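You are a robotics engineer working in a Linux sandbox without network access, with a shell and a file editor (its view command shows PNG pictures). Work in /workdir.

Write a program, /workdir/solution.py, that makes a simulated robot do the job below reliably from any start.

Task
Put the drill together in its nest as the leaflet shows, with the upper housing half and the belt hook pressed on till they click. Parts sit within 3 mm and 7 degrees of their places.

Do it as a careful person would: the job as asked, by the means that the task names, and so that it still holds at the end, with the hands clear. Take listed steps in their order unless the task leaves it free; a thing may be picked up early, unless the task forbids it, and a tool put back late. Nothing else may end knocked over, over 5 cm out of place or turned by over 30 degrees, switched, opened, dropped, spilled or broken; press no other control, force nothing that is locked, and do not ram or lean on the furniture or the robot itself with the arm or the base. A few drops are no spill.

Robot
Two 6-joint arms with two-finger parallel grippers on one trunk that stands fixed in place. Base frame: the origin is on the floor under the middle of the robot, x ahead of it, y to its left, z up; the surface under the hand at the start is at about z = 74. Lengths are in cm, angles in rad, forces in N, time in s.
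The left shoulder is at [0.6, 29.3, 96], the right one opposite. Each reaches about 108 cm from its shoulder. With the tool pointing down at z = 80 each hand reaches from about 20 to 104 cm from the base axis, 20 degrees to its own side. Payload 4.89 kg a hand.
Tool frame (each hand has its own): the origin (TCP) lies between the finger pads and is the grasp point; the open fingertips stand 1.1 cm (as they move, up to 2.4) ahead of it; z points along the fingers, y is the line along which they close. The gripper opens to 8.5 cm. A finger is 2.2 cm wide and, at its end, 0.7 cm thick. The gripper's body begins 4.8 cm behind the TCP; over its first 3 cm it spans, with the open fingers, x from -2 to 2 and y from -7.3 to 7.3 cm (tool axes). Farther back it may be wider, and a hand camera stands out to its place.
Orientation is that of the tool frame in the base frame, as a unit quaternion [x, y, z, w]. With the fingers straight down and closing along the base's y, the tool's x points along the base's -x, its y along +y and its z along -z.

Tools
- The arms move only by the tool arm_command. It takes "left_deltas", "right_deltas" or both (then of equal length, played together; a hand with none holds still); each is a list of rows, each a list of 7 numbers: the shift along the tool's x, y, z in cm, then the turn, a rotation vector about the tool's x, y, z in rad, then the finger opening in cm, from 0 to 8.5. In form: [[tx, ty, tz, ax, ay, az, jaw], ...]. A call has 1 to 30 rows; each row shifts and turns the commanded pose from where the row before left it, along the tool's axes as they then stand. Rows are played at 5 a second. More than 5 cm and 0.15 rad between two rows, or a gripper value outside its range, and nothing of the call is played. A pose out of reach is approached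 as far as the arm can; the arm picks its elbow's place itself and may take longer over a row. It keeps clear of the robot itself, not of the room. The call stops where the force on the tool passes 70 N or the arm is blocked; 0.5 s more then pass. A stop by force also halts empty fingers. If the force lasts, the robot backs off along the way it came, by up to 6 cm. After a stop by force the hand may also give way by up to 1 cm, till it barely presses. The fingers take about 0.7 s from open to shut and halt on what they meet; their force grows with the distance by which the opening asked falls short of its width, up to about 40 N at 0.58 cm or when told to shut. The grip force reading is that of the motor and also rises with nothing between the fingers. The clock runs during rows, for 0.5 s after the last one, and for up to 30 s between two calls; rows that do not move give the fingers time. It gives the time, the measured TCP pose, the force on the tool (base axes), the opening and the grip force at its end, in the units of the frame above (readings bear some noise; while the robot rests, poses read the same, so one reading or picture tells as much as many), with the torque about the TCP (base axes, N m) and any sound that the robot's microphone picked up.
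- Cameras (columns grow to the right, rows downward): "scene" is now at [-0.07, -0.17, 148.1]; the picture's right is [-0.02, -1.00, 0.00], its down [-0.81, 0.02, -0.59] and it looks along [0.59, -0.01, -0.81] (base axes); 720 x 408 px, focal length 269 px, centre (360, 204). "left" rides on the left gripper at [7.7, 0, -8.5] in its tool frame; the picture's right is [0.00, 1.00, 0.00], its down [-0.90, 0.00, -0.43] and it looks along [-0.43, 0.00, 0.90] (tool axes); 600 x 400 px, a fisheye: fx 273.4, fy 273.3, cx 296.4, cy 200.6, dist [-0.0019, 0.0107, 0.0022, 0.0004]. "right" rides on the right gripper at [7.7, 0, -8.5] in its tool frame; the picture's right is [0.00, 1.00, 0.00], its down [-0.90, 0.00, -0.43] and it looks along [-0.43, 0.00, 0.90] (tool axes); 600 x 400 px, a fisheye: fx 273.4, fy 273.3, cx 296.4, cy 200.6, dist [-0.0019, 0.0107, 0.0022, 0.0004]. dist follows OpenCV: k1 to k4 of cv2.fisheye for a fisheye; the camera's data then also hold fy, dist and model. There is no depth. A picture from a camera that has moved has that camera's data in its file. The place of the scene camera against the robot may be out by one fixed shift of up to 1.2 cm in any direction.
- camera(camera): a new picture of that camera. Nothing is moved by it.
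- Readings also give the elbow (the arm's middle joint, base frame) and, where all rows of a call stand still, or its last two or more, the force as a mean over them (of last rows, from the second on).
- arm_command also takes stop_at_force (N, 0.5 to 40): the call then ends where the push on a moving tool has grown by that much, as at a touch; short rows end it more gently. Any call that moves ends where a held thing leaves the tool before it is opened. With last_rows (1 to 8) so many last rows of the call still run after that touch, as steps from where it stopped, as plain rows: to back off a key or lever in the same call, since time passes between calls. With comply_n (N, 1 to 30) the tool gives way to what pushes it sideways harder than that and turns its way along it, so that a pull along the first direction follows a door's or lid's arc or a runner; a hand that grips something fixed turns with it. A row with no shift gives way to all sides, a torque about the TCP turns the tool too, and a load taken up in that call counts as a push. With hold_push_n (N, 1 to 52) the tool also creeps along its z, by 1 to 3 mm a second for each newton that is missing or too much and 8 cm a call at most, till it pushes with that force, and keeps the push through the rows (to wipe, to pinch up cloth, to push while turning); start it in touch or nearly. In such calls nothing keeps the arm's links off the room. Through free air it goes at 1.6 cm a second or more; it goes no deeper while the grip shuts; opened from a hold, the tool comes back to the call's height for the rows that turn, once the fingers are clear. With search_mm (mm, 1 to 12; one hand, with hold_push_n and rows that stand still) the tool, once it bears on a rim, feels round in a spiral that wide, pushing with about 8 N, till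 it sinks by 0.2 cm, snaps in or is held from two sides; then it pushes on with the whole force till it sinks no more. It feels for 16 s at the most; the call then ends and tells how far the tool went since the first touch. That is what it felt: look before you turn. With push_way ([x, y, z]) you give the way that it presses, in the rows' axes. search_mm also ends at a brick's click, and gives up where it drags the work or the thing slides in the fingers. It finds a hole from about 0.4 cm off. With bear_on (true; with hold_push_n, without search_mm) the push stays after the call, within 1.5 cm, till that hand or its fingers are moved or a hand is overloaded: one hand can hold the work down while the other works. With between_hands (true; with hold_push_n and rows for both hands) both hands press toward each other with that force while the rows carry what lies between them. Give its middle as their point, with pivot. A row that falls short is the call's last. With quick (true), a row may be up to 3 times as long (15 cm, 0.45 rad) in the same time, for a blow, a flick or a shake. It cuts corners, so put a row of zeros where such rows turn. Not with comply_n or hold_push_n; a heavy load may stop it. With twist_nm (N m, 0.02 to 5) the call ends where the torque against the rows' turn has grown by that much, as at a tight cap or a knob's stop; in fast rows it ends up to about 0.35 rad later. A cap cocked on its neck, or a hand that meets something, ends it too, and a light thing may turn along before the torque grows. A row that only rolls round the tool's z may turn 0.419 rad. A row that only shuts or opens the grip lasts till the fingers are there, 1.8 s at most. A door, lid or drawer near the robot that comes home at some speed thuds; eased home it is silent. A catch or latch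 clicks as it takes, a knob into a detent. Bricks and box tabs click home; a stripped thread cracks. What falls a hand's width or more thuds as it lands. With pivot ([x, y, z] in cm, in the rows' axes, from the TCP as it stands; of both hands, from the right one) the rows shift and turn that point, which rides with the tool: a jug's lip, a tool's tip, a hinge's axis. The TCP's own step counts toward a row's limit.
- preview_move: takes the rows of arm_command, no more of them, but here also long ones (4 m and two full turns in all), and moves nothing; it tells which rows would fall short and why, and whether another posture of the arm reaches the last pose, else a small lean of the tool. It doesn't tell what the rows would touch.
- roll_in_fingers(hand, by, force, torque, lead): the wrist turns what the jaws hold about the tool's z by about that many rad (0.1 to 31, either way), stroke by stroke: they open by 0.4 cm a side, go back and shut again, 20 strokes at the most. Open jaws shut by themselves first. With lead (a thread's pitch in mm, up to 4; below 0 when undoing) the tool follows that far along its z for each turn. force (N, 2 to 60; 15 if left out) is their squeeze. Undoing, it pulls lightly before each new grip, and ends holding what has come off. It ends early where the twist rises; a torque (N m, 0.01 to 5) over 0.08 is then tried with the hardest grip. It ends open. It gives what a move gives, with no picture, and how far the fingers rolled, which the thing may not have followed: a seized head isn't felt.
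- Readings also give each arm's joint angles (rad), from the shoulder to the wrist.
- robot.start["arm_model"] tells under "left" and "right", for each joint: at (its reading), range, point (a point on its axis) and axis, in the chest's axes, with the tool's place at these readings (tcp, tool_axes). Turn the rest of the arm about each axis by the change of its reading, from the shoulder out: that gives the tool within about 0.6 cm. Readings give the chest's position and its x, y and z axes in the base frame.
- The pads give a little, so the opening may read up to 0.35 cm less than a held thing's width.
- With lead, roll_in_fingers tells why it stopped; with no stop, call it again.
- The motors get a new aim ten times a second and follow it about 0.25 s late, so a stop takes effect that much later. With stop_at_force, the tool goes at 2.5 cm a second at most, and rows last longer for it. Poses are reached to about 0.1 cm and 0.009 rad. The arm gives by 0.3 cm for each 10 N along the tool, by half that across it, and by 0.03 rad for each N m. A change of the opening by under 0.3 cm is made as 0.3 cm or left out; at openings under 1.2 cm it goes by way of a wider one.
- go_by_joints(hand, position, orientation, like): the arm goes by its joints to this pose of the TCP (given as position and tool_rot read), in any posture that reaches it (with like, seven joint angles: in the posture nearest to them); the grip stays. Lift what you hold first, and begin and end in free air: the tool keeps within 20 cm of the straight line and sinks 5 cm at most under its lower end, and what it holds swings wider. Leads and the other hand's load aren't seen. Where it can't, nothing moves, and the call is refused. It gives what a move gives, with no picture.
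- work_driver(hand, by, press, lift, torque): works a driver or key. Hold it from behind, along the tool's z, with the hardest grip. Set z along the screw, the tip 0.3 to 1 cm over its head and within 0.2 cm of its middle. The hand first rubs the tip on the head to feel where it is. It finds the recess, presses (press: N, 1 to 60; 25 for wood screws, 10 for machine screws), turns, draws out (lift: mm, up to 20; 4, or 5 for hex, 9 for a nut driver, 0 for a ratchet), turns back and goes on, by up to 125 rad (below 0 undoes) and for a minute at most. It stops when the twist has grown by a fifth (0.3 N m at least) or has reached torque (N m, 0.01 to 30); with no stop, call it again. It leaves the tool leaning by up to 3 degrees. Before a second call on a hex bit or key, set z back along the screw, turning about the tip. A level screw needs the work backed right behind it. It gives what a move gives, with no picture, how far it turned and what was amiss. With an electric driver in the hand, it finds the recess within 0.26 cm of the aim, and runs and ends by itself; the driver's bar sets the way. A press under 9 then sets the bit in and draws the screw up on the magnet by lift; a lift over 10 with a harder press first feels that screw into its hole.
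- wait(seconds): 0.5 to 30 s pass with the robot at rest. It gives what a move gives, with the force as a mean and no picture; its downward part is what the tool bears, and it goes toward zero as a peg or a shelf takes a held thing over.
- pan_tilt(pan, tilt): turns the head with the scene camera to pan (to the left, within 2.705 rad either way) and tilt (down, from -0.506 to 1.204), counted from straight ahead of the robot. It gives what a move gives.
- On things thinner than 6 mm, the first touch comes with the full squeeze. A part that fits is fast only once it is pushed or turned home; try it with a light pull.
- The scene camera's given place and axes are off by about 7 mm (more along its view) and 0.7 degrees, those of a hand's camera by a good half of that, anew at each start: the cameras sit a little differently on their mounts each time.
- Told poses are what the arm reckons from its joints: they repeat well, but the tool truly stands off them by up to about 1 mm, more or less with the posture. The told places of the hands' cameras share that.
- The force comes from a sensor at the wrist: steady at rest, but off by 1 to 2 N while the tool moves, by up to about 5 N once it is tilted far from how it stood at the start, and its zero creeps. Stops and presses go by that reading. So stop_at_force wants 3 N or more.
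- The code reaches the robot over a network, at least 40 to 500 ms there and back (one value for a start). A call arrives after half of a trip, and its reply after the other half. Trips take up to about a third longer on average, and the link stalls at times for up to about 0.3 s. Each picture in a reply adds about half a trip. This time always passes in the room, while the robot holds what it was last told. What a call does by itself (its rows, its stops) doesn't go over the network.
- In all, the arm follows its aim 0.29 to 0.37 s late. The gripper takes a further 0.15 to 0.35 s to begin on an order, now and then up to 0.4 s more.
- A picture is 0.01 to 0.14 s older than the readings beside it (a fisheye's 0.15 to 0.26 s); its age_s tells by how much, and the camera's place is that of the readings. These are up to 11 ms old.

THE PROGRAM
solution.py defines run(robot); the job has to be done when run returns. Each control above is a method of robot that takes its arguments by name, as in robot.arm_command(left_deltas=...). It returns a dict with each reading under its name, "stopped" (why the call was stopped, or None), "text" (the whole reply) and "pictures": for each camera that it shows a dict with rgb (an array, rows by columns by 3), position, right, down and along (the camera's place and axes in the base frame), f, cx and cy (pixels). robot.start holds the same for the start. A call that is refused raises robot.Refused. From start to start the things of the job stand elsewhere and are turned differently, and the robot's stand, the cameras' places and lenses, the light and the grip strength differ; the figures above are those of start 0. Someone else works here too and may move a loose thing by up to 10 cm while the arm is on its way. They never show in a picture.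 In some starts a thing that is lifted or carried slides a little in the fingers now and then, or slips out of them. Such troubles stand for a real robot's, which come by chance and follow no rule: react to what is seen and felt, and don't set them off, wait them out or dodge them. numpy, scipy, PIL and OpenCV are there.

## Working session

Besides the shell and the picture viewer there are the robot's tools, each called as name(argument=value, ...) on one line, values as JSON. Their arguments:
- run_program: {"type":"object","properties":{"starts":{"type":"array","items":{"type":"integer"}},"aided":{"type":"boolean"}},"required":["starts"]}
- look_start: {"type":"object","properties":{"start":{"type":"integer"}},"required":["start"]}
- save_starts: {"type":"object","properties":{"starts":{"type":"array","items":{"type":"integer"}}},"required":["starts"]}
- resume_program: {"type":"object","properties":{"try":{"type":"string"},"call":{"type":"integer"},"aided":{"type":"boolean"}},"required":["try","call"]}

Start 0 reads:
time_s: 0.0
left_position: [55.74, 6.35, 109.09]
left_tool_rot: [0.0, 1.0, 0.0, 0.001]
left_ft_force: [0.0, 0.0, 0.0]
left_wrist_torque: [0.0, 0.0, 0.0]
left_grip_width: 8.52
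left_grasp_force: 0.1
left_joint angles: [0.401, 0.255, 0.0, 1.414, 1.67, 1.573, 0.401]
left_elbow: [15.61, 37.2, 137.11]
right_position: [54.0, -41.58, 107.11]
right_tool_rot: [0.0, 1.0, 0.0, 0.0]
right_ft_force: [0.0, 0.0, 0.0]
right_wrist_torque: [0.0, 0.0, 0.0]
right_grip_width: 8.52
right_grasp_force: 0.1
right_joint angles: [-0.274, -0.058, 0.0, 1.812, 1.754, 1.571, -0.274]
right_elbow: [3.79, -40.72, 138.39]
chest position: [-0.01, 0.02, 95.99]
chest axes: [[1.0, 0.0, 0.0], [0.0, 1.0, 0.0], [0.0, 0.0, 1.0]]
head pan, tilt: [-0.019, 0.937]
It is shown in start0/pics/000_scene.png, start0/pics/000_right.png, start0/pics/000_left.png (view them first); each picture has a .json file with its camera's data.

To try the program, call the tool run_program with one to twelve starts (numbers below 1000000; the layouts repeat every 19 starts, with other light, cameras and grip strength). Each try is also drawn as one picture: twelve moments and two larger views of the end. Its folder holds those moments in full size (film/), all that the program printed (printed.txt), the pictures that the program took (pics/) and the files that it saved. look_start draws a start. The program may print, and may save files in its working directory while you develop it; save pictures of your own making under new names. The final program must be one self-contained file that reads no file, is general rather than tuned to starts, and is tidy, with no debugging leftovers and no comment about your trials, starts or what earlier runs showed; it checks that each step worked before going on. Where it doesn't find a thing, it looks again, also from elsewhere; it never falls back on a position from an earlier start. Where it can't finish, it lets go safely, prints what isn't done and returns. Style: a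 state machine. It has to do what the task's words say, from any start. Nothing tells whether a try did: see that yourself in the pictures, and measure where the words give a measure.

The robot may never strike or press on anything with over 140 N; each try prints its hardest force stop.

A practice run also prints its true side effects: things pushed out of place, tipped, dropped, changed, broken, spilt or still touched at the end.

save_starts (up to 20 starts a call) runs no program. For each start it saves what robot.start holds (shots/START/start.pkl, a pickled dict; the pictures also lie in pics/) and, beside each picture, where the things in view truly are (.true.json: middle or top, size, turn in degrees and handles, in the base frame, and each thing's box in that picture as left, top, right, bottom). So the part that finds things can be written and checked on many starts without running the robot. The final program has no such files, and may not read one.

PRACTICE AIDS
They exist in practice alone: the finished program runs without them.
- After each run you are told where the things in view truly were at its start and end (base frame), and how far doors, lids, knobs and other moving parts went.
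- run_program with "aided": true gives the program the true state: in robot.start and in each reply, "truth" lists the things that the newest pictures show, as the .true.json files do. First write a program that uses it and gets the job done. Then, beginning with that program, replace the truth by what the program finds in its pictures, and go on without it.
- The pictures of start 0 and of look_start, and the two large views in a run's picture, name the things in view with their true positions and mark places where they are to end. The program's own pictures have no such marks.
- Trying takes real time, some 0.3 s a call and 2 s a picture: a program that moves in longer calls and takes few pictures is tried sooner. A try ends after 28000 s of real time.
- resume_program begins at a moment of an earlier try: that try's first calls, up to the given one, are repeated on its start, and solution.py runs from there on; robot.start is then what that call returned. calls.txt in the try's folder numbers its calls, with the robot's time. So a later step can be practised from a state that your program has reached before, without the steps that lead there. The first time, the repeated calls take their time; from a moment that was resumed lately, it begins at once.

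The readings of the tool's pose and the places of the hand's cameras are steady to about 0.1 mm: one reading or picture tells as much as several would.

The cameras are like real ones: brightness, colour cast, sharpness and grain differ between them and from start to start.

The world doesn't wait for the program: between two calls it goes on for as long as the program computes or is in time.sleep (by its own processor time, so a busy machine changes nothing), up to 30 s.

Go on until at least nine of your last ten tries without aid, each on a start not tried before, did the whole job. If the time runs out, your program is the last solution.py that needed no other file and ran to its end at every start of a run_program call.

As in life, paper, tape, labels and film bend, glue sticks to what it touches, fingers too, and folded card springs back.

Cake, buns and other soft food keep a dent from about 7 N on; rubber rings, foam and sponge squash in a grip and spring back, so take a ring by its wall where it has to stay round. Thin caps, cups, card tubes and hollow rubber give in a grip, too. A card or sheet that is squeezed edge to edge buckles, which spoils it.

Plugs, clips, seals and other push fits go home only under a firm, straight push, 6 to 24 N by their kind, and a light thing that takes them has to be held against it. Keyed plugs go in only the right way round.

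```bash
cd /workdir; ls -laR . | head -50; cat start0/pics/*.json; nproc; free -g; python3 -V; pip list 2>/dev/null
```

```text
.:
total 16
drwxr-xr-x  4 agent agent 4096 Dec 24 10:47 .
drwxr-xr-x 22 root  root  4096 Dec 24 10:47 ..
drwxr-xr-x  2 agent agent 4096 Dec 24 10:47 pics
drwxr-xr-x  3 agent agent 4096 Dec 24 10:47 start0

./pics:
total 8
drwxr-xr-x 2 agent agent 4096 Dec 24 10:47 .
drwxr-xr-x 4 agent agent 4096 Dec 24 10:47 ..

./start0:
total 12
drwxr-xr-x 3 agent agent 4096 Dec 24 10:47 .
drwxr-xr-x 4 agent agent 4096 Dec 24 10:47 ..
drwxr-xr-x 2 agent agent 4096 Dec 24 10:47 pics

./start0/pics:
total 1092
drwxr-xr-x 2 agent agent   4096 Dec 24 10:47 .
drwxr-xr-x 3 agent agent   4096 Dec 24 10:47 ..
-rw-r--r-- 1 agent agent    266 Jan  1  1970 000_left.json
-rw-r--r-- 1 agent agent 357579 Jan  1  1970 000_left.png
-rw-r--r-- 1 agent agent    272 Jan  1  1970 000_right.json
-rw-r--r-- 1 agent agent 363104 Jan  1  1970 000_right.png
-rw-r--r-- 1 agent agent    195 Jan  1  1970 000_scene.json
-rw-r--r-- 1 agent agent 369880 Jan  1  1970 000_scene.png
{"position": [48.1, 6.22, 117.58], "right": [-0.0006, 1.0, 0.001], "down": [0.9021, 0.0001, 0.4314], "along": [0.4314, 0.0011, -0.9021], "f": 273.4, "cx": 296.4, "cy": 200.6, "fy": 273.3, "dist": [-0.0019, 0.0107, 0.0022, 0.0004], "model": "fisheye", "age_s": 0.231}{"position": [46.42, -41.47, 115.63], "right": [-0.0003, 1.0, -0.0004], "down": [0.9025, 0.0004, 0.4306], "along": [0.4306, -0.0002, -0.9025], "f": 273.4, "cx": 296.4, "cy": 200.6, "fy": 273.3, "dist": [-0.0019, 0.0107, 0.0022, 0.0004], "model": "fisheye", "age_s": 0.205}{"position": [-0.07, -0.17, 148.1], "right": [-0.0188, -0.9998, 0.0], "down": [-0.806, 0.0152, -0.5917], "along": [0.5916, -0.0112, -0.8062], "f": 269.4, "cx": 360.0, "cy": 204.0, "age_s":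 0.034}2
               total        used        free      shared  buff/cache   available
Mem:               3           0           3           0           0           3
Swap:              0           0           0
Python 3.13.15
```

View /workdir/start0/pics/000_scene.png

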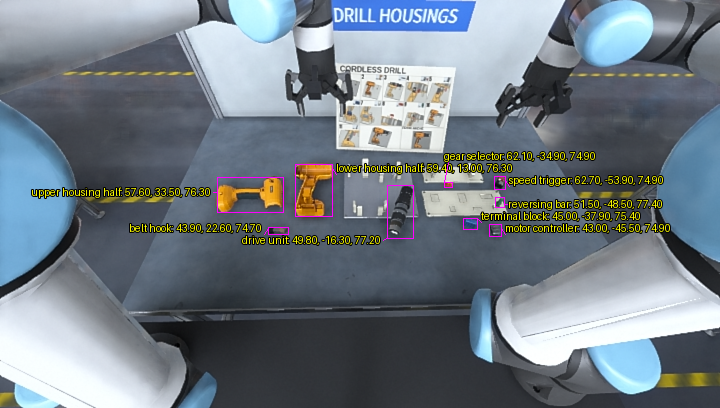

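View /workdir/start0/pics/000_right.png

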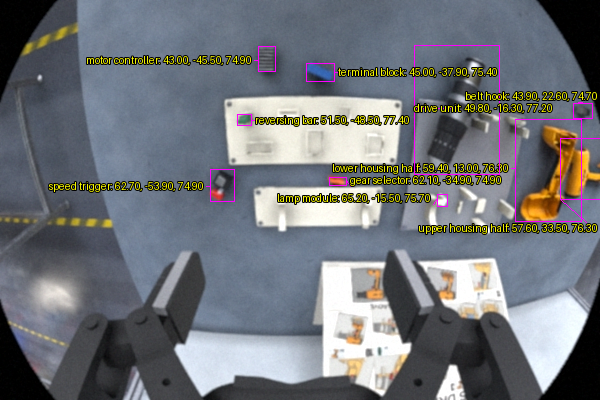

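View /workdir/start0/pics/000_left.png

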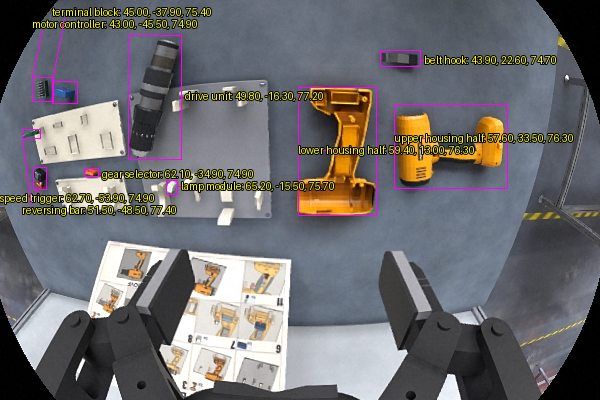

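save_starts(starts=[0,1,2,3,4,5,6,7,8,9,10,11,12,13,14,15,16,17,18])

```text
shots/0: start.pkl, pics/000_scene.true.json, pics/000_right.true.json, pics/000_left.true.json
shots/1: start.pkl, pics/000_scene.true.json, pics/000_right.true.json, pics/000_left.true.json
shots/2: start.pkl, pics/000_scene.true.json, pics/000_right.true.json, pics/000_left.true.json
shots/3: start.pkl, pics/000_scene.true.json, pics/000_right.true.json, pics/000_left.true.json
shots/4: start.pkl, pics/000_scene.true.json, pics/000_right.true.json, pics/000_left.true.json
shots/5: start.pkl, pics/000_scene.true.json, pics/000_right.true.json, pics/000_left.true.json
shots/6: start.pkl, pics/000_scene.true.json, pics/000_right.true.json, pics/000_left.true.json
shots/7: start.pkl, pics/000_scene.true.json, pics/000_right.true.json, pics/000_left.true.json
shots/8: start.pkl, pics/000_scene.true.json, pics/000_right.true.json, pics/000_left.true.json
shots/9: start.pkl, pics/000_scene.true.json, pics/000_right.true.json, pics/000_left.true.json
shots/10: start.pkl, pics/000_scene.true.json, pics/000_right.true.json, pics/000_left.true.json
shots/11: start.pkl, pics/000_scene.true.json, pics/000_right.true.json, pics/000_left.true.json
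shots/12: start.pkl, pics/000_scene.true.json, pics/000_right.true.json, pics/000_left.true.json
shots/13: start.pkl, pics/000_scene.true.json, pics/000_right.true.json, pics/000_left.true.json
shots/14: start.pkl, pics/000_scene.true.json, pics/000_right.true.json, pics/000_left.true.json
shots/15: start.pkl, pics/000_scene.true.json, pics/000_right.true.json, pics/000_left.true.json
shots/16: start.pkl, pics/000_scene.true.json, pics/000_right.true.json, pics/000_left.true.json
shots/17: start.pkl, pics/000_scene.true.json, pics/000_right.true.json, pics/000_left.true.json
shots/18: start.pkl, pics/000_scene.true.json, pics/000_right.true.json, pics/000_left.true.json
```

look_start(start=1)

```text
time_s: 0.0
left_position: [53.2, 31.13, 106.16]
left_tool_rot: [0.0, 1.0, 0.0, 0.0]
left_ft_force: [0.0, 0.0, 0.0]
left_wrist_torque: [0.0, 0.0, 0.0]
left_grip_width: 8.53
left_grasp_force: 0.0
left_joint angles: [-0.054, -0.042, 0.0, 1.822, 1.778, 1.571, -0.054]
left_elbow: [4.21, 41.22, 138.48]
right_position: [66.12, -28.05, 104.94]
right_tool_rot: [0.0, 1.0, 0.0, 0.0]
right_ft_force: [0.0, 0.0, 0.0]
right_wrist_torque: [0.0, 0.0, 0.0]
right_grip_width: 8.53
right_grasp_force: 0.0
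right_joint angles: [0.009, 0.283, 0.0, 1.485, 1.768, 1.571, 0.009]
right_elbow: [17.81, -41.19, 136.8]
chest position: [0.02, 0.0, 96.0]
chest axes: [[1.0, -0.0002, 0.0], [0.0002, 1.0, 0.0], [0.0, 0.0, 1.0]]
pictures: runs/002_start1/pics/000_scene.png, runs/002_start1/pics/000_right.png, runs/002_start1/pics/000_left.png
```

```bash
cd /workdir; ls -R shots/0 runs; cat shots/0/pics/000_scene.true.json; echo; cat shots/0/pics/000_right.true.json; python3 -c "
import pickle,numpy,scipy,cv2,PIL
print(numpy.__version__,scipy.__version__,cv2.__version__,PIL.__version__)
d=pickle.load(open('shots/0/start.pkl','rb'))
for k,v in d.items():
    if k=='pictures':
        for c,p in v.items(): print(c,{a:(b if a!='rgb' else b.shape) for a,b in p.items()})
    else: print(k,':',v)
"; python3 -c "
import pkgutil
print([m.name for m in pkgutil.iter_modules() if 'site-packages' in str(m.module_finder)])"; which gcc g++ cc
```

```text
runs:
002_start1

runs/002_start1:
pics

runs/002_start1/pics:
000_left.json
000_left.png
000_right.json
000_right.png
000_scene.json
000_scene.png

shots/0:
pics
start.pkl

shots/0/pics:
000_left.json
000_left.png
000_left.true.json
000_right.json
000_right.png
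000_right.true.json
000_scene.json
000_scene.png
000_scene.true.json
{"time_s": 0.0, "things": [{"name": "lower housing half", "centre": [59.4, 13.0, 76.3], "size": [12.4, 20.2, 4.5], "yaw": -90.0, "tilt": 0, "foot_top_z": [74.0, 78.5], "box": [295, 164, 332, 216]}, {"name": "drive unit", "centre": [49.8, -16.3, 77.2], "size": [19.4, 5.1, 5.1], "yaw": -21.0, "tilt": 12, "foot_top_z": [73.3, 81.0], "box": [387, 185, 413, 238]}, {"name": "speed trigger", "centre": [62.7, -53.9, 74.9], "size": [4.5, 2.7, 1.9], "yaw": -33.0, "tilt": 0, "foot_top_z": [74.0, 75.9], "box": [494, 176, 505, 189]}, {"name": "motor controller", "centre": [43.0, -45.5, 74.9], "size": [2.0, 3.4, 1.8], "yaw": 87.0, "tilt": 0, "foot_top_z": [74.0, 75.8], "box": [489, 224, 501, 236]}, {"name": "terminal block", "centre": [45.0, -37.9, 75.4], "size": [3.6, 1.3, 2.8], "yaw": -113.0, "tilt": 0, "foot_top_z": [74.0, 76.8], "box": [463, 218, 477, 229]}, {"name": "lamp module", "centre": [65.2, -15.5, 75.7], "size": [1.1, 1.4, 1.9], "yaw": 62.0, "tilt": 0, "foot_top_z": [74.8, 76.7]}, {"name": "gear selector", "centre": [62.1, -34.9, 74.9], "size": [2.4, 0.9, 1.8], "yaw": -101.0, "tilt": 0, "foot_top_z": [74.0, 75.8], "box": [444, 182, 452, 187]}, {"name": "reversing bar", "centre": [51.5, -48.5, 77.4], "size": [1.5, 0.9, 5.6], "yaw": -90.0, "tilt": 0, "foot_top_z": [74.6, 80.2], "box": [495, 197, 504, 207]}, {"name": "upper housing half", "centre": [57.6, 33.5, 76.3], "size": [12.4, 20.0, 4.6], "yaw": -169.0, "tilt": 0, "foot_top_z": [74.0, 78.7], "box": [217, 177, 283, 212]}, {"name": "belt hook", "centre": [43.9, 22.6, 74.7], "size": [1.7, 5.7, 1.4], "yaw": -178.0, "tilt": 0, "foot_top_z": [74.0, 75.4], "box": [268, 227, 288, 234]}]}
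{"time_s": 0.0, "things": [{"name": "lower housing half", "centre": [59.4, 13.0, 76.3], "size": [12.4, 20.2, 4.5], "yaw": -90.0, "tilt": 0, "foot_top_z": [74.0, 78.5], "box": [515, 119, 581, 221]}, {"name": "drive unit", "centre": [49.8, -16.3, 77.2], "size": [19.4, 5.1, 5.1], "yaw": -21.0, "tilt": 12, "foot_top_z": [73.3, 81.0], "box": [414, 45, 499, 174]}, {"name": "speed trigger", "centre": [62.7, -53.9, 74.9], "size": [4.5, 2.7, 1.9], "yaw": -33.0, "tilt": 0, "foot_top_z": [74.0, 75.9], "box": [210, 169, 234, 201]}, {"name": "motor controller", "centre": [43.0, -45.5, 74.9], "size": [2.0, 3.4, 1.8], "yaw": 87.0, "tilt": 0, "foot_top_z": [74.0, 75.8], "box": [258, 46, 275, 71]}, {"name": "terminal block", "centre": [45.0, -37.9, 75.4], "size": [3.6, 1.3, 2.8], "yaw": -113.0, "tilt": 0, "foot_top_z": [74.0, 76.8], "box": [306, 63, 334, 81]}, {"name": "lamp module", "centre": [65.2, -15.5, 75.7], "size": [1.1, 1.4, 1.9], "yaw": 62.0, "tilt": 0, "foot_top_z": [74.8, 76.7], "box": [437, 194, 447, 206]}, {"name": "gear selector", "centre": [62.1, -34.9, 74.9], "size": [2.4, 0.9, 1.8], "yaw": -101.0, "tilt": 0, "foot_top_z": [74.0, 75.8], "box": [329, 177, 346, 185]}, {"name": "reversing bar", "centre": [51.5, -48.5, 77.4], "size": [1.5, 0.9, 5.6], "yaw": -90.0, "tilt": 0, "foot_top_z": [74.6, 80.2], "box": [237, 114, 251, 125]}, {"name": "upper housing half", "centre": [57.6, 33.5, 76.3], "size": [12.4, 20.0, 4.6], "yaw": -169.0, "tilt": 0, "foot_top_z": [74.0, 78.7], "box": [560, 138, 613, 199]}, {"name": "belt hook", "centre": [43.9, 22.6, 74.7], "size": [1.7, 5.7, 1.4], "yaw": -178.0, "tilt": 0, "foot_top_z": [74.0, 75.4], "box": [573, 103, 592, 118]}]}2.3.5 1.16.1 4.12.0 12.3.0
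stopped : None
text : time_s: 0.0
left_position: [55.74, 6.35, 109.09]
left_tool_rot: [0.0, 1.0, 0.0, 0.001]
left_ft_force: [0.0, 0.0, 0.0]
left_wrist_torque: [0.0, 0.0, 0.0]
left_grip_width: 8.52
left_grasp_force: 0.1
left_joint angles: [0.401, 0.255, 0.0, 1.414, 1.67, 1.573, 0.401]
left_elbow: [15.61, 37.2, 137.11]
right_position: [54.0, -41.58, 107.11]
right_tool_rot: [0.0, 1.0, 0.0, 0.0]
right_ft_force: [0.0, 0.0, 0.0]
right_wrist_torque: [0.0, 0.0, 0.0]
right_grip_width: 8.52
right_grasp_force: 0.1
right_joint angles: [-0.274, -0.058, 0.0, 1.812, 1.754, 1.571, -0.274]
right_elbow: [3.79, -40.72, 138.39]
chest position: [-0.01, 0.02, 95.99]
chest axes: [[1.0, 0.0, 0.0], [0.0, 1.0, 0.0], [0.0, 0.0, 1.0]]
head pan, tilt: [-0.019, 0.937]
time_s : 0.0
left_position : [55.74, 6.35, 109.09]
left_tool_rot : [0.0, 1.0, 0.0, 0.001]
left_ft_force : [0.0, 0.0, 0.0]
left_wrist_torque : [0.0, 0.0, 0.0]
left_grip_width : 8.52
left_grasp_force : 0.1
left_joint angles : [0.401, 0.255, 0.0, 1.414, 1.67, 1.573, 0.401]
left_elbow : [15.61, 37.2, 137.11]
right_position : [54.0, -41.58, 107.11]
right_tool_rot : [0.0, 1.0, 0.0, 0.0]
right_ft_force : [0.0, 0.0, 0.0]
right_wrist_torque : [0.0, 0.0, 0.0]
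right_grip_width : 8.52
right_grasp_force : 0.1
right_joint angles : [-0.274, -0.058, 0.0, 1.812, 1.754, 1.571, -0.274]
right_elbow : [3.79, -40.72, 138.39]
chest position : [-0.01, 0.02, 95.99]
chest axes : [[1.0, 0.0, 0.0], [0.0, 1.0, 0.0], [0.0, 0.0, 1.0]]
head pan, tilt : [-0.019, 0.937]
scene {'position': array([-7.000e-02, -1.700e-01,  1.481e+02]), 'right': array([-0.0188, -0.9998,  0.    ]), 'down': array([-0.806 ,  0.0152, -0.5917]), 'along': array([ 0.5916, -0.0112, -0.8062]), 'f': 269.4, 'cx': 360.0, 'cy': 204.0, 'age_s': 0.034, 'rgb': (408, 720, 3)}
right {'position': array([ 46.42, -41.47, 115.63]), 'right': array([-3.e-04,  1.e+00, -4.e-04]), 'down': array([9.025e-01, 4.000e-04, 4.306e-01]), 'along': array([ 4.306e-01, -2.000e-04, -9.025e-01]), 'f': 273.4, 'cx': 296.4, 'cy': 200.6, 'fy': 273.3, 'dist': array([-0.0019,  0.0107,  0.0022,  0.0004]), 'model': 'fisheye', 'age_s': 0.205, 'rgb': (400, 600, 3)}
left {'position': array([ 48.1 ,   6.22, 117.58]), 'right': array([-6.e-04,  1.e+00,  1.e-03]), 'down': array([9.021e-01, 1.000e-04, 4.314e-01]), 'along': array([ 0.4314,  0.0011, -0.9021]), 'f': 273.4, 'cx': 296.4, 'cy': 200.6, 'fy': 273.3, 'dist': array([-0.0019,  0.0107,  0.0022,  0.0004]), 'model': 'fisheye', 'age_s': 0.231, 'rgb': (400, 600, 3)}
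arm_model : {'left': {'at': [0.40143, 0.25429, 0.0, 1.41441, 1.66958, 1.57167, 0.40212], 'range': [[-2.96706, 2.96706], [-1.65806, 1.95477], [0.0, 0.0], [0.03491, 2.86234], [-1.15192, 4.76475], [-2.96706, 2.96706], [-3.05433, 3.05433]], 'point': [[6.0, 42.0, 0.0], [0.61, 29.3, 0.0], [0.61, 29.3, 0.0], [15.57, 37.18, 41.13], [51.48, 21.93, 37.3], [46.52, 10.24, 37.3], [55.73, 6.34, 27.3]], 'axis': [[0.0, 0.0, -1.0], [0.3908, 0.9205, 0.0], [0.0, 0.0, 0.0], [0.3908, 0.9205, 0.0], [-0.3908, -0.9205, 0.0], [0.9205, -0.3908, 0.0008], [-0.0011, -0.0005, 1.0]], 'slides': [False, False, False, False, False, False, False], 'tcp': [55.75, 6.35, 13.1], 'tool_axes': [[-1.0, -0.0006, -0.0011], [-0.0006, 1.0, 0.0005], [0.0011, 0.0005, -1.0]]}, 'right': {'at': [-0.27332, -0.0576, 0.0, 1.81078, 1.75371, 1.57132, -0.27384], 'range': [[-2.96706, 2.96706], [-1.65806, 1.95477], [0.0, 0.0], [0.03491, 2.86234], [-1.15192, 4.76475], [-2.96706, 2.96706], [-3.05433, 3.05433]], 'point': [[6.0, -42.0, 0.0], [9.73, -28.71, 0.0], [9.73, -28.71, 0.0], [3.83, -40.67, 42.43], [40.95, -51.07, 35.32], [44.38, -38.84, 35.32], [54.01, -41.55, 25.32]], 'axis': [[0.0, 0.0, 1.0], [0.2699, 0.9629, 0.0], [0.0, 0.0, 0.0], [0.2699, 0.9629, 0.0], [-0.2699, -0.9629, 0.0], [-0.9629, 0.2699, -0.0005], [0.0004, -0.0007, -1.0]], 'slides': [False, False, False, False, False, False, False], 'tcp': [54.02, -41.56, 11.12], 'tool_axes': [[-1.0, -0.0005, -0.0004], [-0.0005, 1.0, -0.0007], [0.0004, -0.0007, -1.0]]}}
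['OpenGL', 'PIL', 'absl', 'etils', 'fsspec', 'glfw', 'importlib_resources', 'mujoco', 'numpy', 'scipy', 'typing_extensions', 'zipp']which: no gcc in (/usr/local/sbin:/usr/local/bin:/usr/sbin:/usr/bin:/sbin:/bin)
which: no g++ in (/usr/local/sbin:/usr/local/bin:/usr/sbin:/usr/bin:/sbin:/bin)
which: no cc in (/usr/local/sbin:/usr/local/bin:/usr/sbin:/usr/bin:/sbin:/bin)
```

View /workdir/runs/002_start1/pics/000_scene.png

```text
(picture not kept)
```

```bash
cd /workdir; mkdir -p dev v; cat > dev/survey.py <<'E'
import pickle,json,numpy as np,cv2
for s in range(19):
    d=pickle.load(open(f'shots/{s}/start.pkl','rb'))
    print('==',s,d['left_position'],d['right_position'],d.get('head pan, tilt'),d['chest position'])
    for c,p in d['pictures'].items():
        print('  ',c,np.round(p['position'],1),np.round(p['along'],2),p['f'],p.get('fy'),p['cx'],p['cy'],p.get('dist'),p['rgb'].shape)
    th={}
    for c in d['pictures']:
        for t in json.load(open(f'shots/{s}/pics/000_{c}.true.json'))['things']: th[t['name']]=t
    for n,t in th.items(): print('     ',n,t['centre'],t['size'],t['yaw'],t['tilt'],t['foot_top_z'],{k:v for k,v in t.items() if k not in('name','centre','size','yaw','tilt','foot_top_z','box')} or '')
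E
python3 dev/survey.py > v/survey.txt; head -150 v/survey.txt
```

```text
== 0 [55.74, 6.35, 109.09] [54.0, -41.58, 107.11] [-0.019, 0.937] [-0.01, 0.02, 95.99]
   scene [-1.000e-01 -2.000e-01  1.481e+02] [ 0.59 -0.01 -0.81] 269.4 None 360.0 204.0 None (408, 720, 3)
   right [ 46.4 -41.5 115.6] [ 0.43 -0.   -0.9 ] 273.4 273.3 296.4 200.6 [-0.0019  0.0107  0.0022  0.0004] (400, 600, 3)
   left [ 48.1   6.2 117.6] [ 0.43  0.   -0.9 ] 273.4 273.3 296.4 200.6 [-0.0019  0.0107  0.0022  0.0004] (400, 600, 3)
      lower housing half [59.4, 13.0, 76.3] [12.4, 20.2, 4.5] -90.0 0 [74.0, 78.5] 
      drive unit [49.8, -16.3, 77.2] [19.4, 5.1, 5.1] -21.0 12 [73.3, 81.0] 
      speed trigger [62.7, -53.9, 74.9] [4.5, 2.7, 1.9] -33.0 0 [74.0, 75.9] 
      motor controller [43.0, -45.5, 74.9] [2.0, 3.4, 1.8] 87.0 0 [74.0, 75.8] 
      terminal block [45.0, -37.9, 75.4] [3.6, 1.3, 2.8] -113.0 0 [74.0, 76.8] 
      lamp module [65.2, -15.5, 75.7] [1.1, 1.4, 1.9] 62.0 0 [74.8, 76.7] 
      gear selector [62.1, -34.9, 74.9] [2.4, 0.9, 1.8] -101.0 0 [74.0, 75.8] 
      reversing bar [51.5, -48.5, 77.4] [1.5, 0.9, 5.6] -90.0 0 [74.6, 80.2] 
      upper housing half [57.6, 33.5, 76.3] [12.4, 20.0, 4.6] -169.0 0 [74.0, 78.7] 
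      belt hook [43.9, 22.6, 74.7] [1.7, 5.7, 1.4] -178.0 0 [74.0, 75.4] 
== 1 [53.2, 31.13, 106.16] [66.12, -28.05, 104.94] None [0.02, 0.0, 96.0]
   scene [ -6.  -33.1 206.7] [ 0.62  0.47 -0.63] 279.9 None 360.0 204.0 None (408, 720, 3)
   right [ 58.5 -28.  113.4] [ 0.43  0.   -0.9 ] 273.4 273.3 296.4 200.6 [-0.0019  0.0107  0.0022  0.0004] (400, 600, 3)
   left [ 45.6  31.  114.6] [ 0.43  0.   -0.9 ] 273.4 273.3 296.4 200.6 [-0.0019  0.0107  0.0022  0.0004] (400, 600, 3)
      lower housing half [79.4, 28.0, 76.3] [12.4, 20.2, 4.5] -90.0 0 [74.0, 78.5] 
      drive unit [70.6, -3.4, 77.3] [19.4, 5.1, 5.1] -176.0 3 [74.3, 80.3] 
      speed trigger [84.8, -5.5, 75.7] [4.5, 2.7, 1.9] 128.0 0 [74.8, 76.7] 
      motor controller [69.0, -11.6, 75.5] [2.0, 3.4, 1.8] -51.0 0 [74.6, 76.4] 
      terminal block [81.2, -18.3, 74.6] [3.6, 1.3, 2.8] 69.0 90 [74.0, 75.3] 
      lamp module [82.0, 9.4, 75.7] [1.1, 1.4, 1.9] 35.0 0 [74.8, 76.7] 
      gear selector [77.1, -20.6, 75.1] [2.4, 0.9, 1.8] -6.0 90 [74.6, 75.5] 
      reversing bar [71.5, -33.5, 77.4] [1.5, 0.9, 5.6] -90.0 0 [74.6, 80.2] 
      upper housing half [83.8, 47.6, 76.3] [12.4, 20.0, 4.6] -119.0 0 [74.0, 78.7] 
      belt hook [58.6, 16.8, 74.7] [1.7, 5.7, 1.4] 10.0 0 [74.0, 75.4] 
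== 2 [57.78, 24.42, 104.31] [55.94, -22.39, 101.56] None [0.01, 0.0, 95.98]
   scene [-194.1 -153.4  214. ] [ 0.73  0.62 -0.3 ] 560.5 None 360.0 204.0 None (408, 720, 3)
   right [ 48.3 -22.3 110.1] [ 0.43  0.   -0.9 ] 273.4 273.3 296.4 200.6 [-0.0019  0.0107  0.0022  0.0004] (400, 600, 3)
   left [ 50.2  24.4 112.8] [ 0.43  0.   -0.9 ] 273.4 273.3 296.4 200.6 [-0.0019  0.0107  0.0022  0.0004] (400, 600, 3)
      lower housing half [59.4, 28.0, 76.3] [12.4, 20.2, 4.5] -90.0 0 [74.0, 78.5] 
      drive unit [53.2, 1.1, 77.3] [19.4, 5.1, 5.1] 6.0 3 [74.3, 80.3] 
      speed trigger [41.2, -9.7, 74.9] [4.5, 2.7, 1.9] 0.0 0 [74.0, 75.9] 
      motor controller [47.3, -30.5, 75.2] [2.0, 3.4, 1.8] -109.0 12 [74.0, 76.5] 
      terminal block [61.3, -16.7, 74.6] [3.6, 1.3, 2.8] -71.0 90 [74.0, 75.3] 
      lamp module [64.9, -34.7, 74.5] [1.1, 1.4, 1.9] -94.0 90 [74.0, 75.1] 
      gear selector [81.2, -23.4, 74.9] [2.4, 0.9, 1.8] 10.0 0 [74.0, 75.8] 
      reversing bar [51.5, -33.5, 77.4] [1.5, 0.9, 5.6] -90.0 0 [74.6, 80.2] 
      upper housing half [65.1, 54.3, 76.3] [12.4, 20.0, 4.6] 141.0 0 [74.0, 78.7] 
      belt hook [47.9, 47.6, 74.7] [1.7, 5.7, 1.4] 113.0 0 [74.0, 75.4] 
      leaflet [82.4, 5.4, 87.3] [42.0, 19.3, 26.5] -87.0 0 [74.0, 100.5] 
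== 3 [55.74, 28.22, 103.79] [59.84, -10.29, 108.68] None [-0.0, 0.03, 96.03]
   scene [ -91.5 -145.4  196.6] [ 0.64  0.7  -0.33] 560.5 None 360.0 204.0 None (408, 720, 3)
   right [ 52.1 -10.4 117.2] [ 0.43  0.   -0.9 ] 273.4 273.3 296.4 200.6 [-0.0019  0.0107  0.0022  0.0004] (400, 600, 3)
   left [ 48.   28.3 112.3] [ 0.43  0.   -0.9 ] 273.4 273.3 296.4 200.6 [-0.0019  0.0107  0.0022  0.0004] (400, 600, 3)
      lower housing half [74.4, 28.0, 76.3] [12.4, 20.2, 4.5] -90.0 0 [74.0, 78.5] 
      drive unit [71.3, -6.3, 77.3] [19.4, 5.1, 5.1] 88.0 3 [74.2, 80.3] 
      speed trigger [55.1, -0.4, 74.9] [4.5, 2.7, 1.9] -175.0 0 [74.0, 75.9] 
      motor controller [53.7, -14.5, 74.9] [2.0, 3.4, 1.8] -100.0 0 [74.0, 75.8] 
      terminal block [86.9, -8.6, 75.4] [3.6, 1.3, 2.8] -138.0 0 [74.0, 76.8] 
      lamp module [85.4, -18.5, 75.5] [1.1, 1.4, 1.9] 64.0 0 [74.6, 76.5] 
      gear selector [64.3, -12.0, 75.5] [2.4, 0.9, 1.8] -174.0 0 [74.6, 76.4] 
      reversing bar [66.5, -33.5, 77.4] [1.5, 0.9, 5.6] -90.0 0 [74.6, 80.2] 
      upper housing half [71.2, 52.8, 76.3] [12.4, 20.0, 4.6] -75.0 0 [74.0, 78.7] 
      belt hook [88.6, 13.3, 74.7] [1.7, 5.7, 1.4] -20.0 0 [74.0, 75.4] 
== 4 [53.01, 18.24, 102.21] [50.72, -32.04, 105.27] None [-0.0, -0.01, 95.98]
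   scene [ -15.3 -270.1  185.4] [ 0.31  0.91 -0.26] 560.5 None 360.0 204.0 None (408, 720, 3)
   right [ 43.1 -32.2 113.8] [ 0.43  0.   -0.9 ] 273.4 273.3 296.4 200.6 [-0.0019  0.0107  0.0022  0.0004] (400, 600, 3)
   left [ 45.2  18.2 110.7] [ 0.43  0.   -0.9 ] 273.4 273.3 296.4 200.6 [-0.0019  0.0107  0.0022  0.0004] (400, 600, 3)
      lower housing half [73.9, 13.9, 75.9] [12.4, 20.2, 4.5] -88.0 3 [73.2, 78.6] 
      drive unit [64.4, -11.1, 76.7] [19.4, 5.1, 5.1] 154.0 5 [73.4, 80.0] 
      speed trigger [66.7, -31.4, 75.1] [4.5, 2.7, 1.9] 128.0 12 [73.6, 76.6] 
      motor controller [80.3, -4.9, 75.7] [2.0, 3.4, 1.8] 105.0 0 [74.8, 76.6] 
      terminal block [71.2, -51.6, 75.4] [3.6, 1.3, 2.8] -163.0 0 [74.0, 76.8] 
      lamp module [79.1, 3.6, 75.7] [1.1, 1.4, 1.9] -37.0 0 [74.8, 76.7] 
      gear selector [88.2, -32.0, 75.5] [2.4, 0.9, 1.8] -162.0 0 [74.6, 76.4] 
      reversing bar [71.5, -43.5, 77.4] [1.5, 0.9, 5.6] -90.0 0 [74.6, 80.2] 
      upper housing half [92.4, 40.8, 76.3] [12.4, 20.0, 4.6] 5.0 0 [74.0, 78.7] 
      belt hook [88.1, 24.9, 74.7] [1.7, 5.7, 1.4] 88.0 0 [74.0, 75.4] 
== 5 [50.1, 25.11, 110.37] [52.68, -19.29, 110.5] None [-0.0, 0.01, 96.01]
   scene [-85.2 -10.7 170.7] [ 0.83  0.39 -0.4 ] 509.5 None 360.0 204.0 None (408, 720, 3)
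   right [ 45.  -19.2 119. ] [ 0.43  0.   -0.9 ] 273.4 273.3 296.4 200.6 [-0.0019  0.0107  0.0022  0.0004] (400, 600, 3)
   left [ 42.5  25.  118.9] [ 0.43 -0.   -0.9 ] 273.4 273.3 296.4 200.6 [-0.0019  0.0107  0.0022  0.0004] (400, 600, 3)
      lower housing half [63.8, 18.8, 76.2] [12.4, 20.2, 4.5] -177.0 1 [73.8, 78.6] 
      drive unit [87.0, -27.8, 77.6] [19.4, 5.1, 5.1] -90.0 1 [75.0, 80.2] 
      speed trigger [60.0, -37.8, 74.9] [4.5, 2.7, 1.9] -16.0 0 [74.0, 75.9] 
      motor controller [87.7, -4.9, 75.7] [2.0, 3.4, 1.8] -127.0 0 [74.8, 76.6] 
      terminal block [47.9, -18.0, 75.4] [3.6, 1.3, 2.8] -30.0 0 [74.0, 76.8] 
      lamp module [82.6, -43.6, 74.9] [1.1, 1.4, 1.9] 34.0 0 [74.0, 75.9] 
      gear selector [76.2, -11.9, 75.7] [2.4, 0.9, 1.8] 131.0 0 [74.8, 76.6] 
      reversing bar [71.5, -38.5, 77.4] [1.5, 0.9, 5.6] -90.0 0 [74.6, 80.2] 
      upper housing half [85.9, 43.2, 76.3] [12.4, 20.0, 4.6] 13.0 0 [74.0, 78.7] 
      belt hook [64.3, 4.0, 74.7] [1.7, 5.7, 1.4] -61.0 0 [74.0, 75.4] 
== 6 [55.28, 9.31, 103.96] [57.07, -37.73, 100.91] None [-0.01, -0.01, 96.0]
   scene [-180.  -197.1  227.6] [ 0.71  0.62 -0.32] 560.5 None 360.0 204.0 None (408, 720, 3)
   right [ 49.3 -37.8 109.4] [ 0.43 -0.   -0.9 ] 273.4 273.3 296.4 200.6 [-0.0019  0.0107  0.0022  0.0004] (400, 600, 3)
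   left [ 47.5   9.4 112.4] [ 0.43  0.   -0.9 ] 273.4 273.3 296.4 200.6 [-0.0019  0.0107  0.0022  0.0004] (400, 600, 3)
      lower housing half [59.4, 3.0, 76.3] [12.4, 20.2, 4.5] -90.0 0 [74.0, 78.5] 
      drive unit [73.7, -65.8, 76.5] [19.4, 5.1, 5.1] -142.0 149 [72.5, 80.4] 
      speed trigger [46.2, -11.3, 75.3] [4.5, 2.7, 1.9] 135.0 20 [73.6, 76.9] 
      motor controller [47.8, -55.9, 75.2] [2.0, 3.4, 1.8] 8.0 25 [74.0, 76.4] 
      terminal block [55.9, -23.9, 76.2] [3.6, 1.3, 2.8] -126.0 0 [74.8, 77.6] 
      lamp module [69.9, -18.0, 75.7] [1.1, 1.4, 1.9] 88.0 0 [74.8, 76.7] 
      gear selector [60.9, -31.6, 75.7] [2.4, 0.9, 1.8] -40.0 0 [74.8, 76.6] 
      reversing bar [51.5, -58.5, 77.4] [1.5, 0.9, 5.6] -90.0 0 [74.6, 80.2] 
      upper housing half [51.8, 28.7, 76.3] [12.4, 20.0, 4.6] 176.0 0 [74.0, 78.7] 
      belt hook [73.7, -10.4, 74.7] [1.7, 5.7, 1.4] 165.0 0 [74.0, 75.4] 
      leaflet [88.0, -14.5, 87.3] [42.0, 19.3, 26.5] -90.0 0 [74.0, 100.5] 
== 7 [62.79, 34.43, 100.7] [67.62, -28.76, 105.75] None [0.02, 0.0, 96.01]
   scene [-149.4 -189.6  204.2] [ 0.66  0.69 -0.29] 560.5 None 360.0 204.0 None (408, 720, 3)
   right [ 59.8 -28.8 114.2] [ 0.43  0.   -0.9 ] 273.4 273.3 296.4 200.6 [-0.0019  0.0107  0.0022  0.0004] (400, 600, 3)
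   left [ 55.1  34.6 109.2] [ 0.43  0.   -0.9 ] 273.4 273.3 296.4 200.6 [-0.0019  0.0107  0.0022  0.0004] (400, 600, 3)
      lower housing half [63.8, 18.7, 76.3] [12.4, 20.2, 4.5] -86.0 8 [72.8, 79.8] 
      drive unit [77.0, -22.8, 77.6] [19.4, 5.1, 5.1] -90.0 1 [75.0, 80.2] 
      speed trigger [72.5, 0.0, 75.7] [4.5, 2.7, 1.9] 38.0 0 [74.8, 76.7] 
      motor controller [68.8, 6.9, 75.7] [2.0, 3.4, 1.8] -22.0 0 [74.8, 76.6] 
      terminal block [60.5, -39.3, 74.6] [3.6, 1.3, 2.8] -27.0 90 [74.0, 75.3] 
      lamp module [64.1, 7.9, 75.7] [1.1, 1.4, 1.9] -54.0 0 [74.8, 76.7] 
      gear selector [49.2, -16.6, 74.9] [2.4, 0.9, 1.8] -160.0 0 [74.0, 75.8] 
      reversing bar [61.5, -33.5, 77.4] [1.5, 0.9, 5.6] -90.0 0 [74.6, 80.2] 
      upper housing half [67.4, 54.2, 76.3] [12.4, 20.0, 4.6] -84.0 0 [74.0, 78.7] 
      belt hook [59.2, 32.1, 74.7] [1.7, 5.7, 1.4] 155.0 0 [74.0, 75.4] 
      leaflet [98.3, 14.9, 87.3] [42.0, 19.3, 26.5] -93.0 0 [74.0, 100.5] 
== 8 [62.82, 43.38, 108.42] [66.27, -17.66, 104.28] [0.216, 0.852] [-0.01, -0.01, 96.0]
   scene [  0.3   2.  148.8] [ 0.64  0.14 -0.75] 288.3 None 360.0 204.0 None (408, 720, 3)
   right [ 58.5 -17.6 112.8] [ 0.43 -0.   -0.9 ] 273.4 273.3 296.4 200.6 [-0.0019  0.0107  0.0022  0.0004] (400, 600, 3)
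   left [ 55.2  43.5 116.9] [ 0.43 -0.   -0.9 ] 273.4 273.3 296.4 200.6 [-0.0019  0.0107  0.0022  0.0004] (400, 600, 3)
      lower housing half [74.4, 28.0, 76.3] [12.4, 20.2, 4.5] -90.0 0 [74.0, 78.5] 
      drive unit [91.2, -22.8, 76.5] [19.4, 5.1, 5.1] 0.0 1 [73.8, 79.2] 
      speed trigger [52.0, -3.3, 74.9] [4.5, 2.7, 1.9] 59.0 0 [74.0, 75.9] 
      motor controller [57.5, -1.6, 74.9] [2.0, 3.4, 1.8] -13.0 0 [74.0, 75.8] 
      terminal block [88.4, -11.3, 75.4] [3.6, 1.3, 2.8] -103.0 0 [74.0, 76.8] 
      lamp module [95.3, -17.8, 74.9] [1.1, 1.4, 1.9] 136.0 0 [74.0, 75.9] 
      gear selector [68.4, -16.6, 75.5] [2.4, 0.9, 1.8] -176.0 0 [74.6, 76.4] 
      reversing bar [66.5, -33.5, 77.4] [1.5, 0.9, 5.6] -90.0 0 [74.6, 80.2] 
      upper housing half [63.0, 52.3, 76.3] [12.4, 20.0, 4.6] -151.0 0 [74.0, 78.7] 
      belt hook [59.2, 6.8, 74.7] [1.7, 5.7, 1.4] 59.0 0 [74.0, 75.4] 
== 9 [65.38, 36.71, 107.62] [57.32, -24.25, 100.74] [0.03, 0.913] [-0.01, 0.01, 96.01]
   scene [1.000e-01 3.000e-01 1.483e+02] [ 0.61  0.02 -0.79] 296.5 None 360.0 204.0 None (408, 720, 3)
   right [ 49.5 -24.2 109.2] [ 0.43 -0.   -0.9 ] 273.4 273.3 296.4 200.6 [-0.0019  0.0107  0.0022  0.0004] (400, 600, 3)
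   left [ 57.7  36.8 116.1] [ 0.43 -0.   -0.9 ] 273.4 273.3 296.4 200.6 [-0.0019  0.0107  0.0022  0.0004] (400, 600, 3)
      lower housing half [62.7, 24.6, 76.2] [12.4, 20.2, 4.5] -93.0 1 [73.9, 78.6] 
      drive unit [66.6, -9.2, 76.5] [19.4, 5.1, 5.1] 170.0 71 [72.8, 80.2] 
      speed trigger [71.2, -24.3, 75.5] [4.5, 2.7, 1.9] 50.0 0 [74.6, 76.5] 
      motor controller [47.3, 9.0, 74.9] [2.0, 3.4, 1.8] -169.0 0 [74.0, 75.8] 
      terminal block [44.5, -23.8, 75.4] [3.6, 1.3, 2.8] -168.0 0 [74.0, 76.8] 
      lamp module [61.5, 7.4, 75.7] [1.1, 1.4, 1.9] -171.0 0 [74.8, 76.7] 
      gear selector [45.0, 2.8, 74.5] [2.4, 0.9, 1.8] -2.0 130 [73.6, 75.5] 
      reversing bar [56.5, -33.5, 77.4] [1.5, 0.9, 5.6] -90.0 0 [74.6, 80.2] 
      upper housing half [74.0, 42.2, 76.3] [12.4, 20.0, 4.6] -95.0 0 [74.0, 78.7] 
      belt hook [43.1, 30.8, 74.7] [1.7, 5.7, 1.4] -92.0 0 [74.0, 75.4] 
      leaflet [90.5, -2.3, 87.3] [42.0, 19.3, 26.5] -95.0 0 [74.0, 100.5] 
== 10 [57.5, 16.31, 105.03] [58.0, -28.46, 102.65] None [-0.01, 0.0, 95.98]
   scene [ -13.2 -146.4  178.7] [ 0.45  0.81 -0.38] 535.6 None 360.0 204.0 None (408, 720, 3)
   right [ 50.2 -28.6 111.2] [ 0.43 -0.   -0.9 ] 273.4 273.3 296.4 200.6 [-0.0019  0.0107  0.0022  0.0004] (400, 600, 3)
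   left [ 49.7  16.4 113.5] [ 0.43 -0.   -0.9 ] 273.4 273.3 296.4 200.6 [-0.0019  0.0107  0.0022  0.0004] (400, 600, 3)
      lower housing half [79.2, 16.6, 76.4] [12.4, 20.2, 4.5] 130.0 2 [73.8, 78.9] 
      drive unit [58.6, -7.2, 76.6] [19.4, 5.1, 5.1] -15.0 4 [73.4, 79.8] 
```

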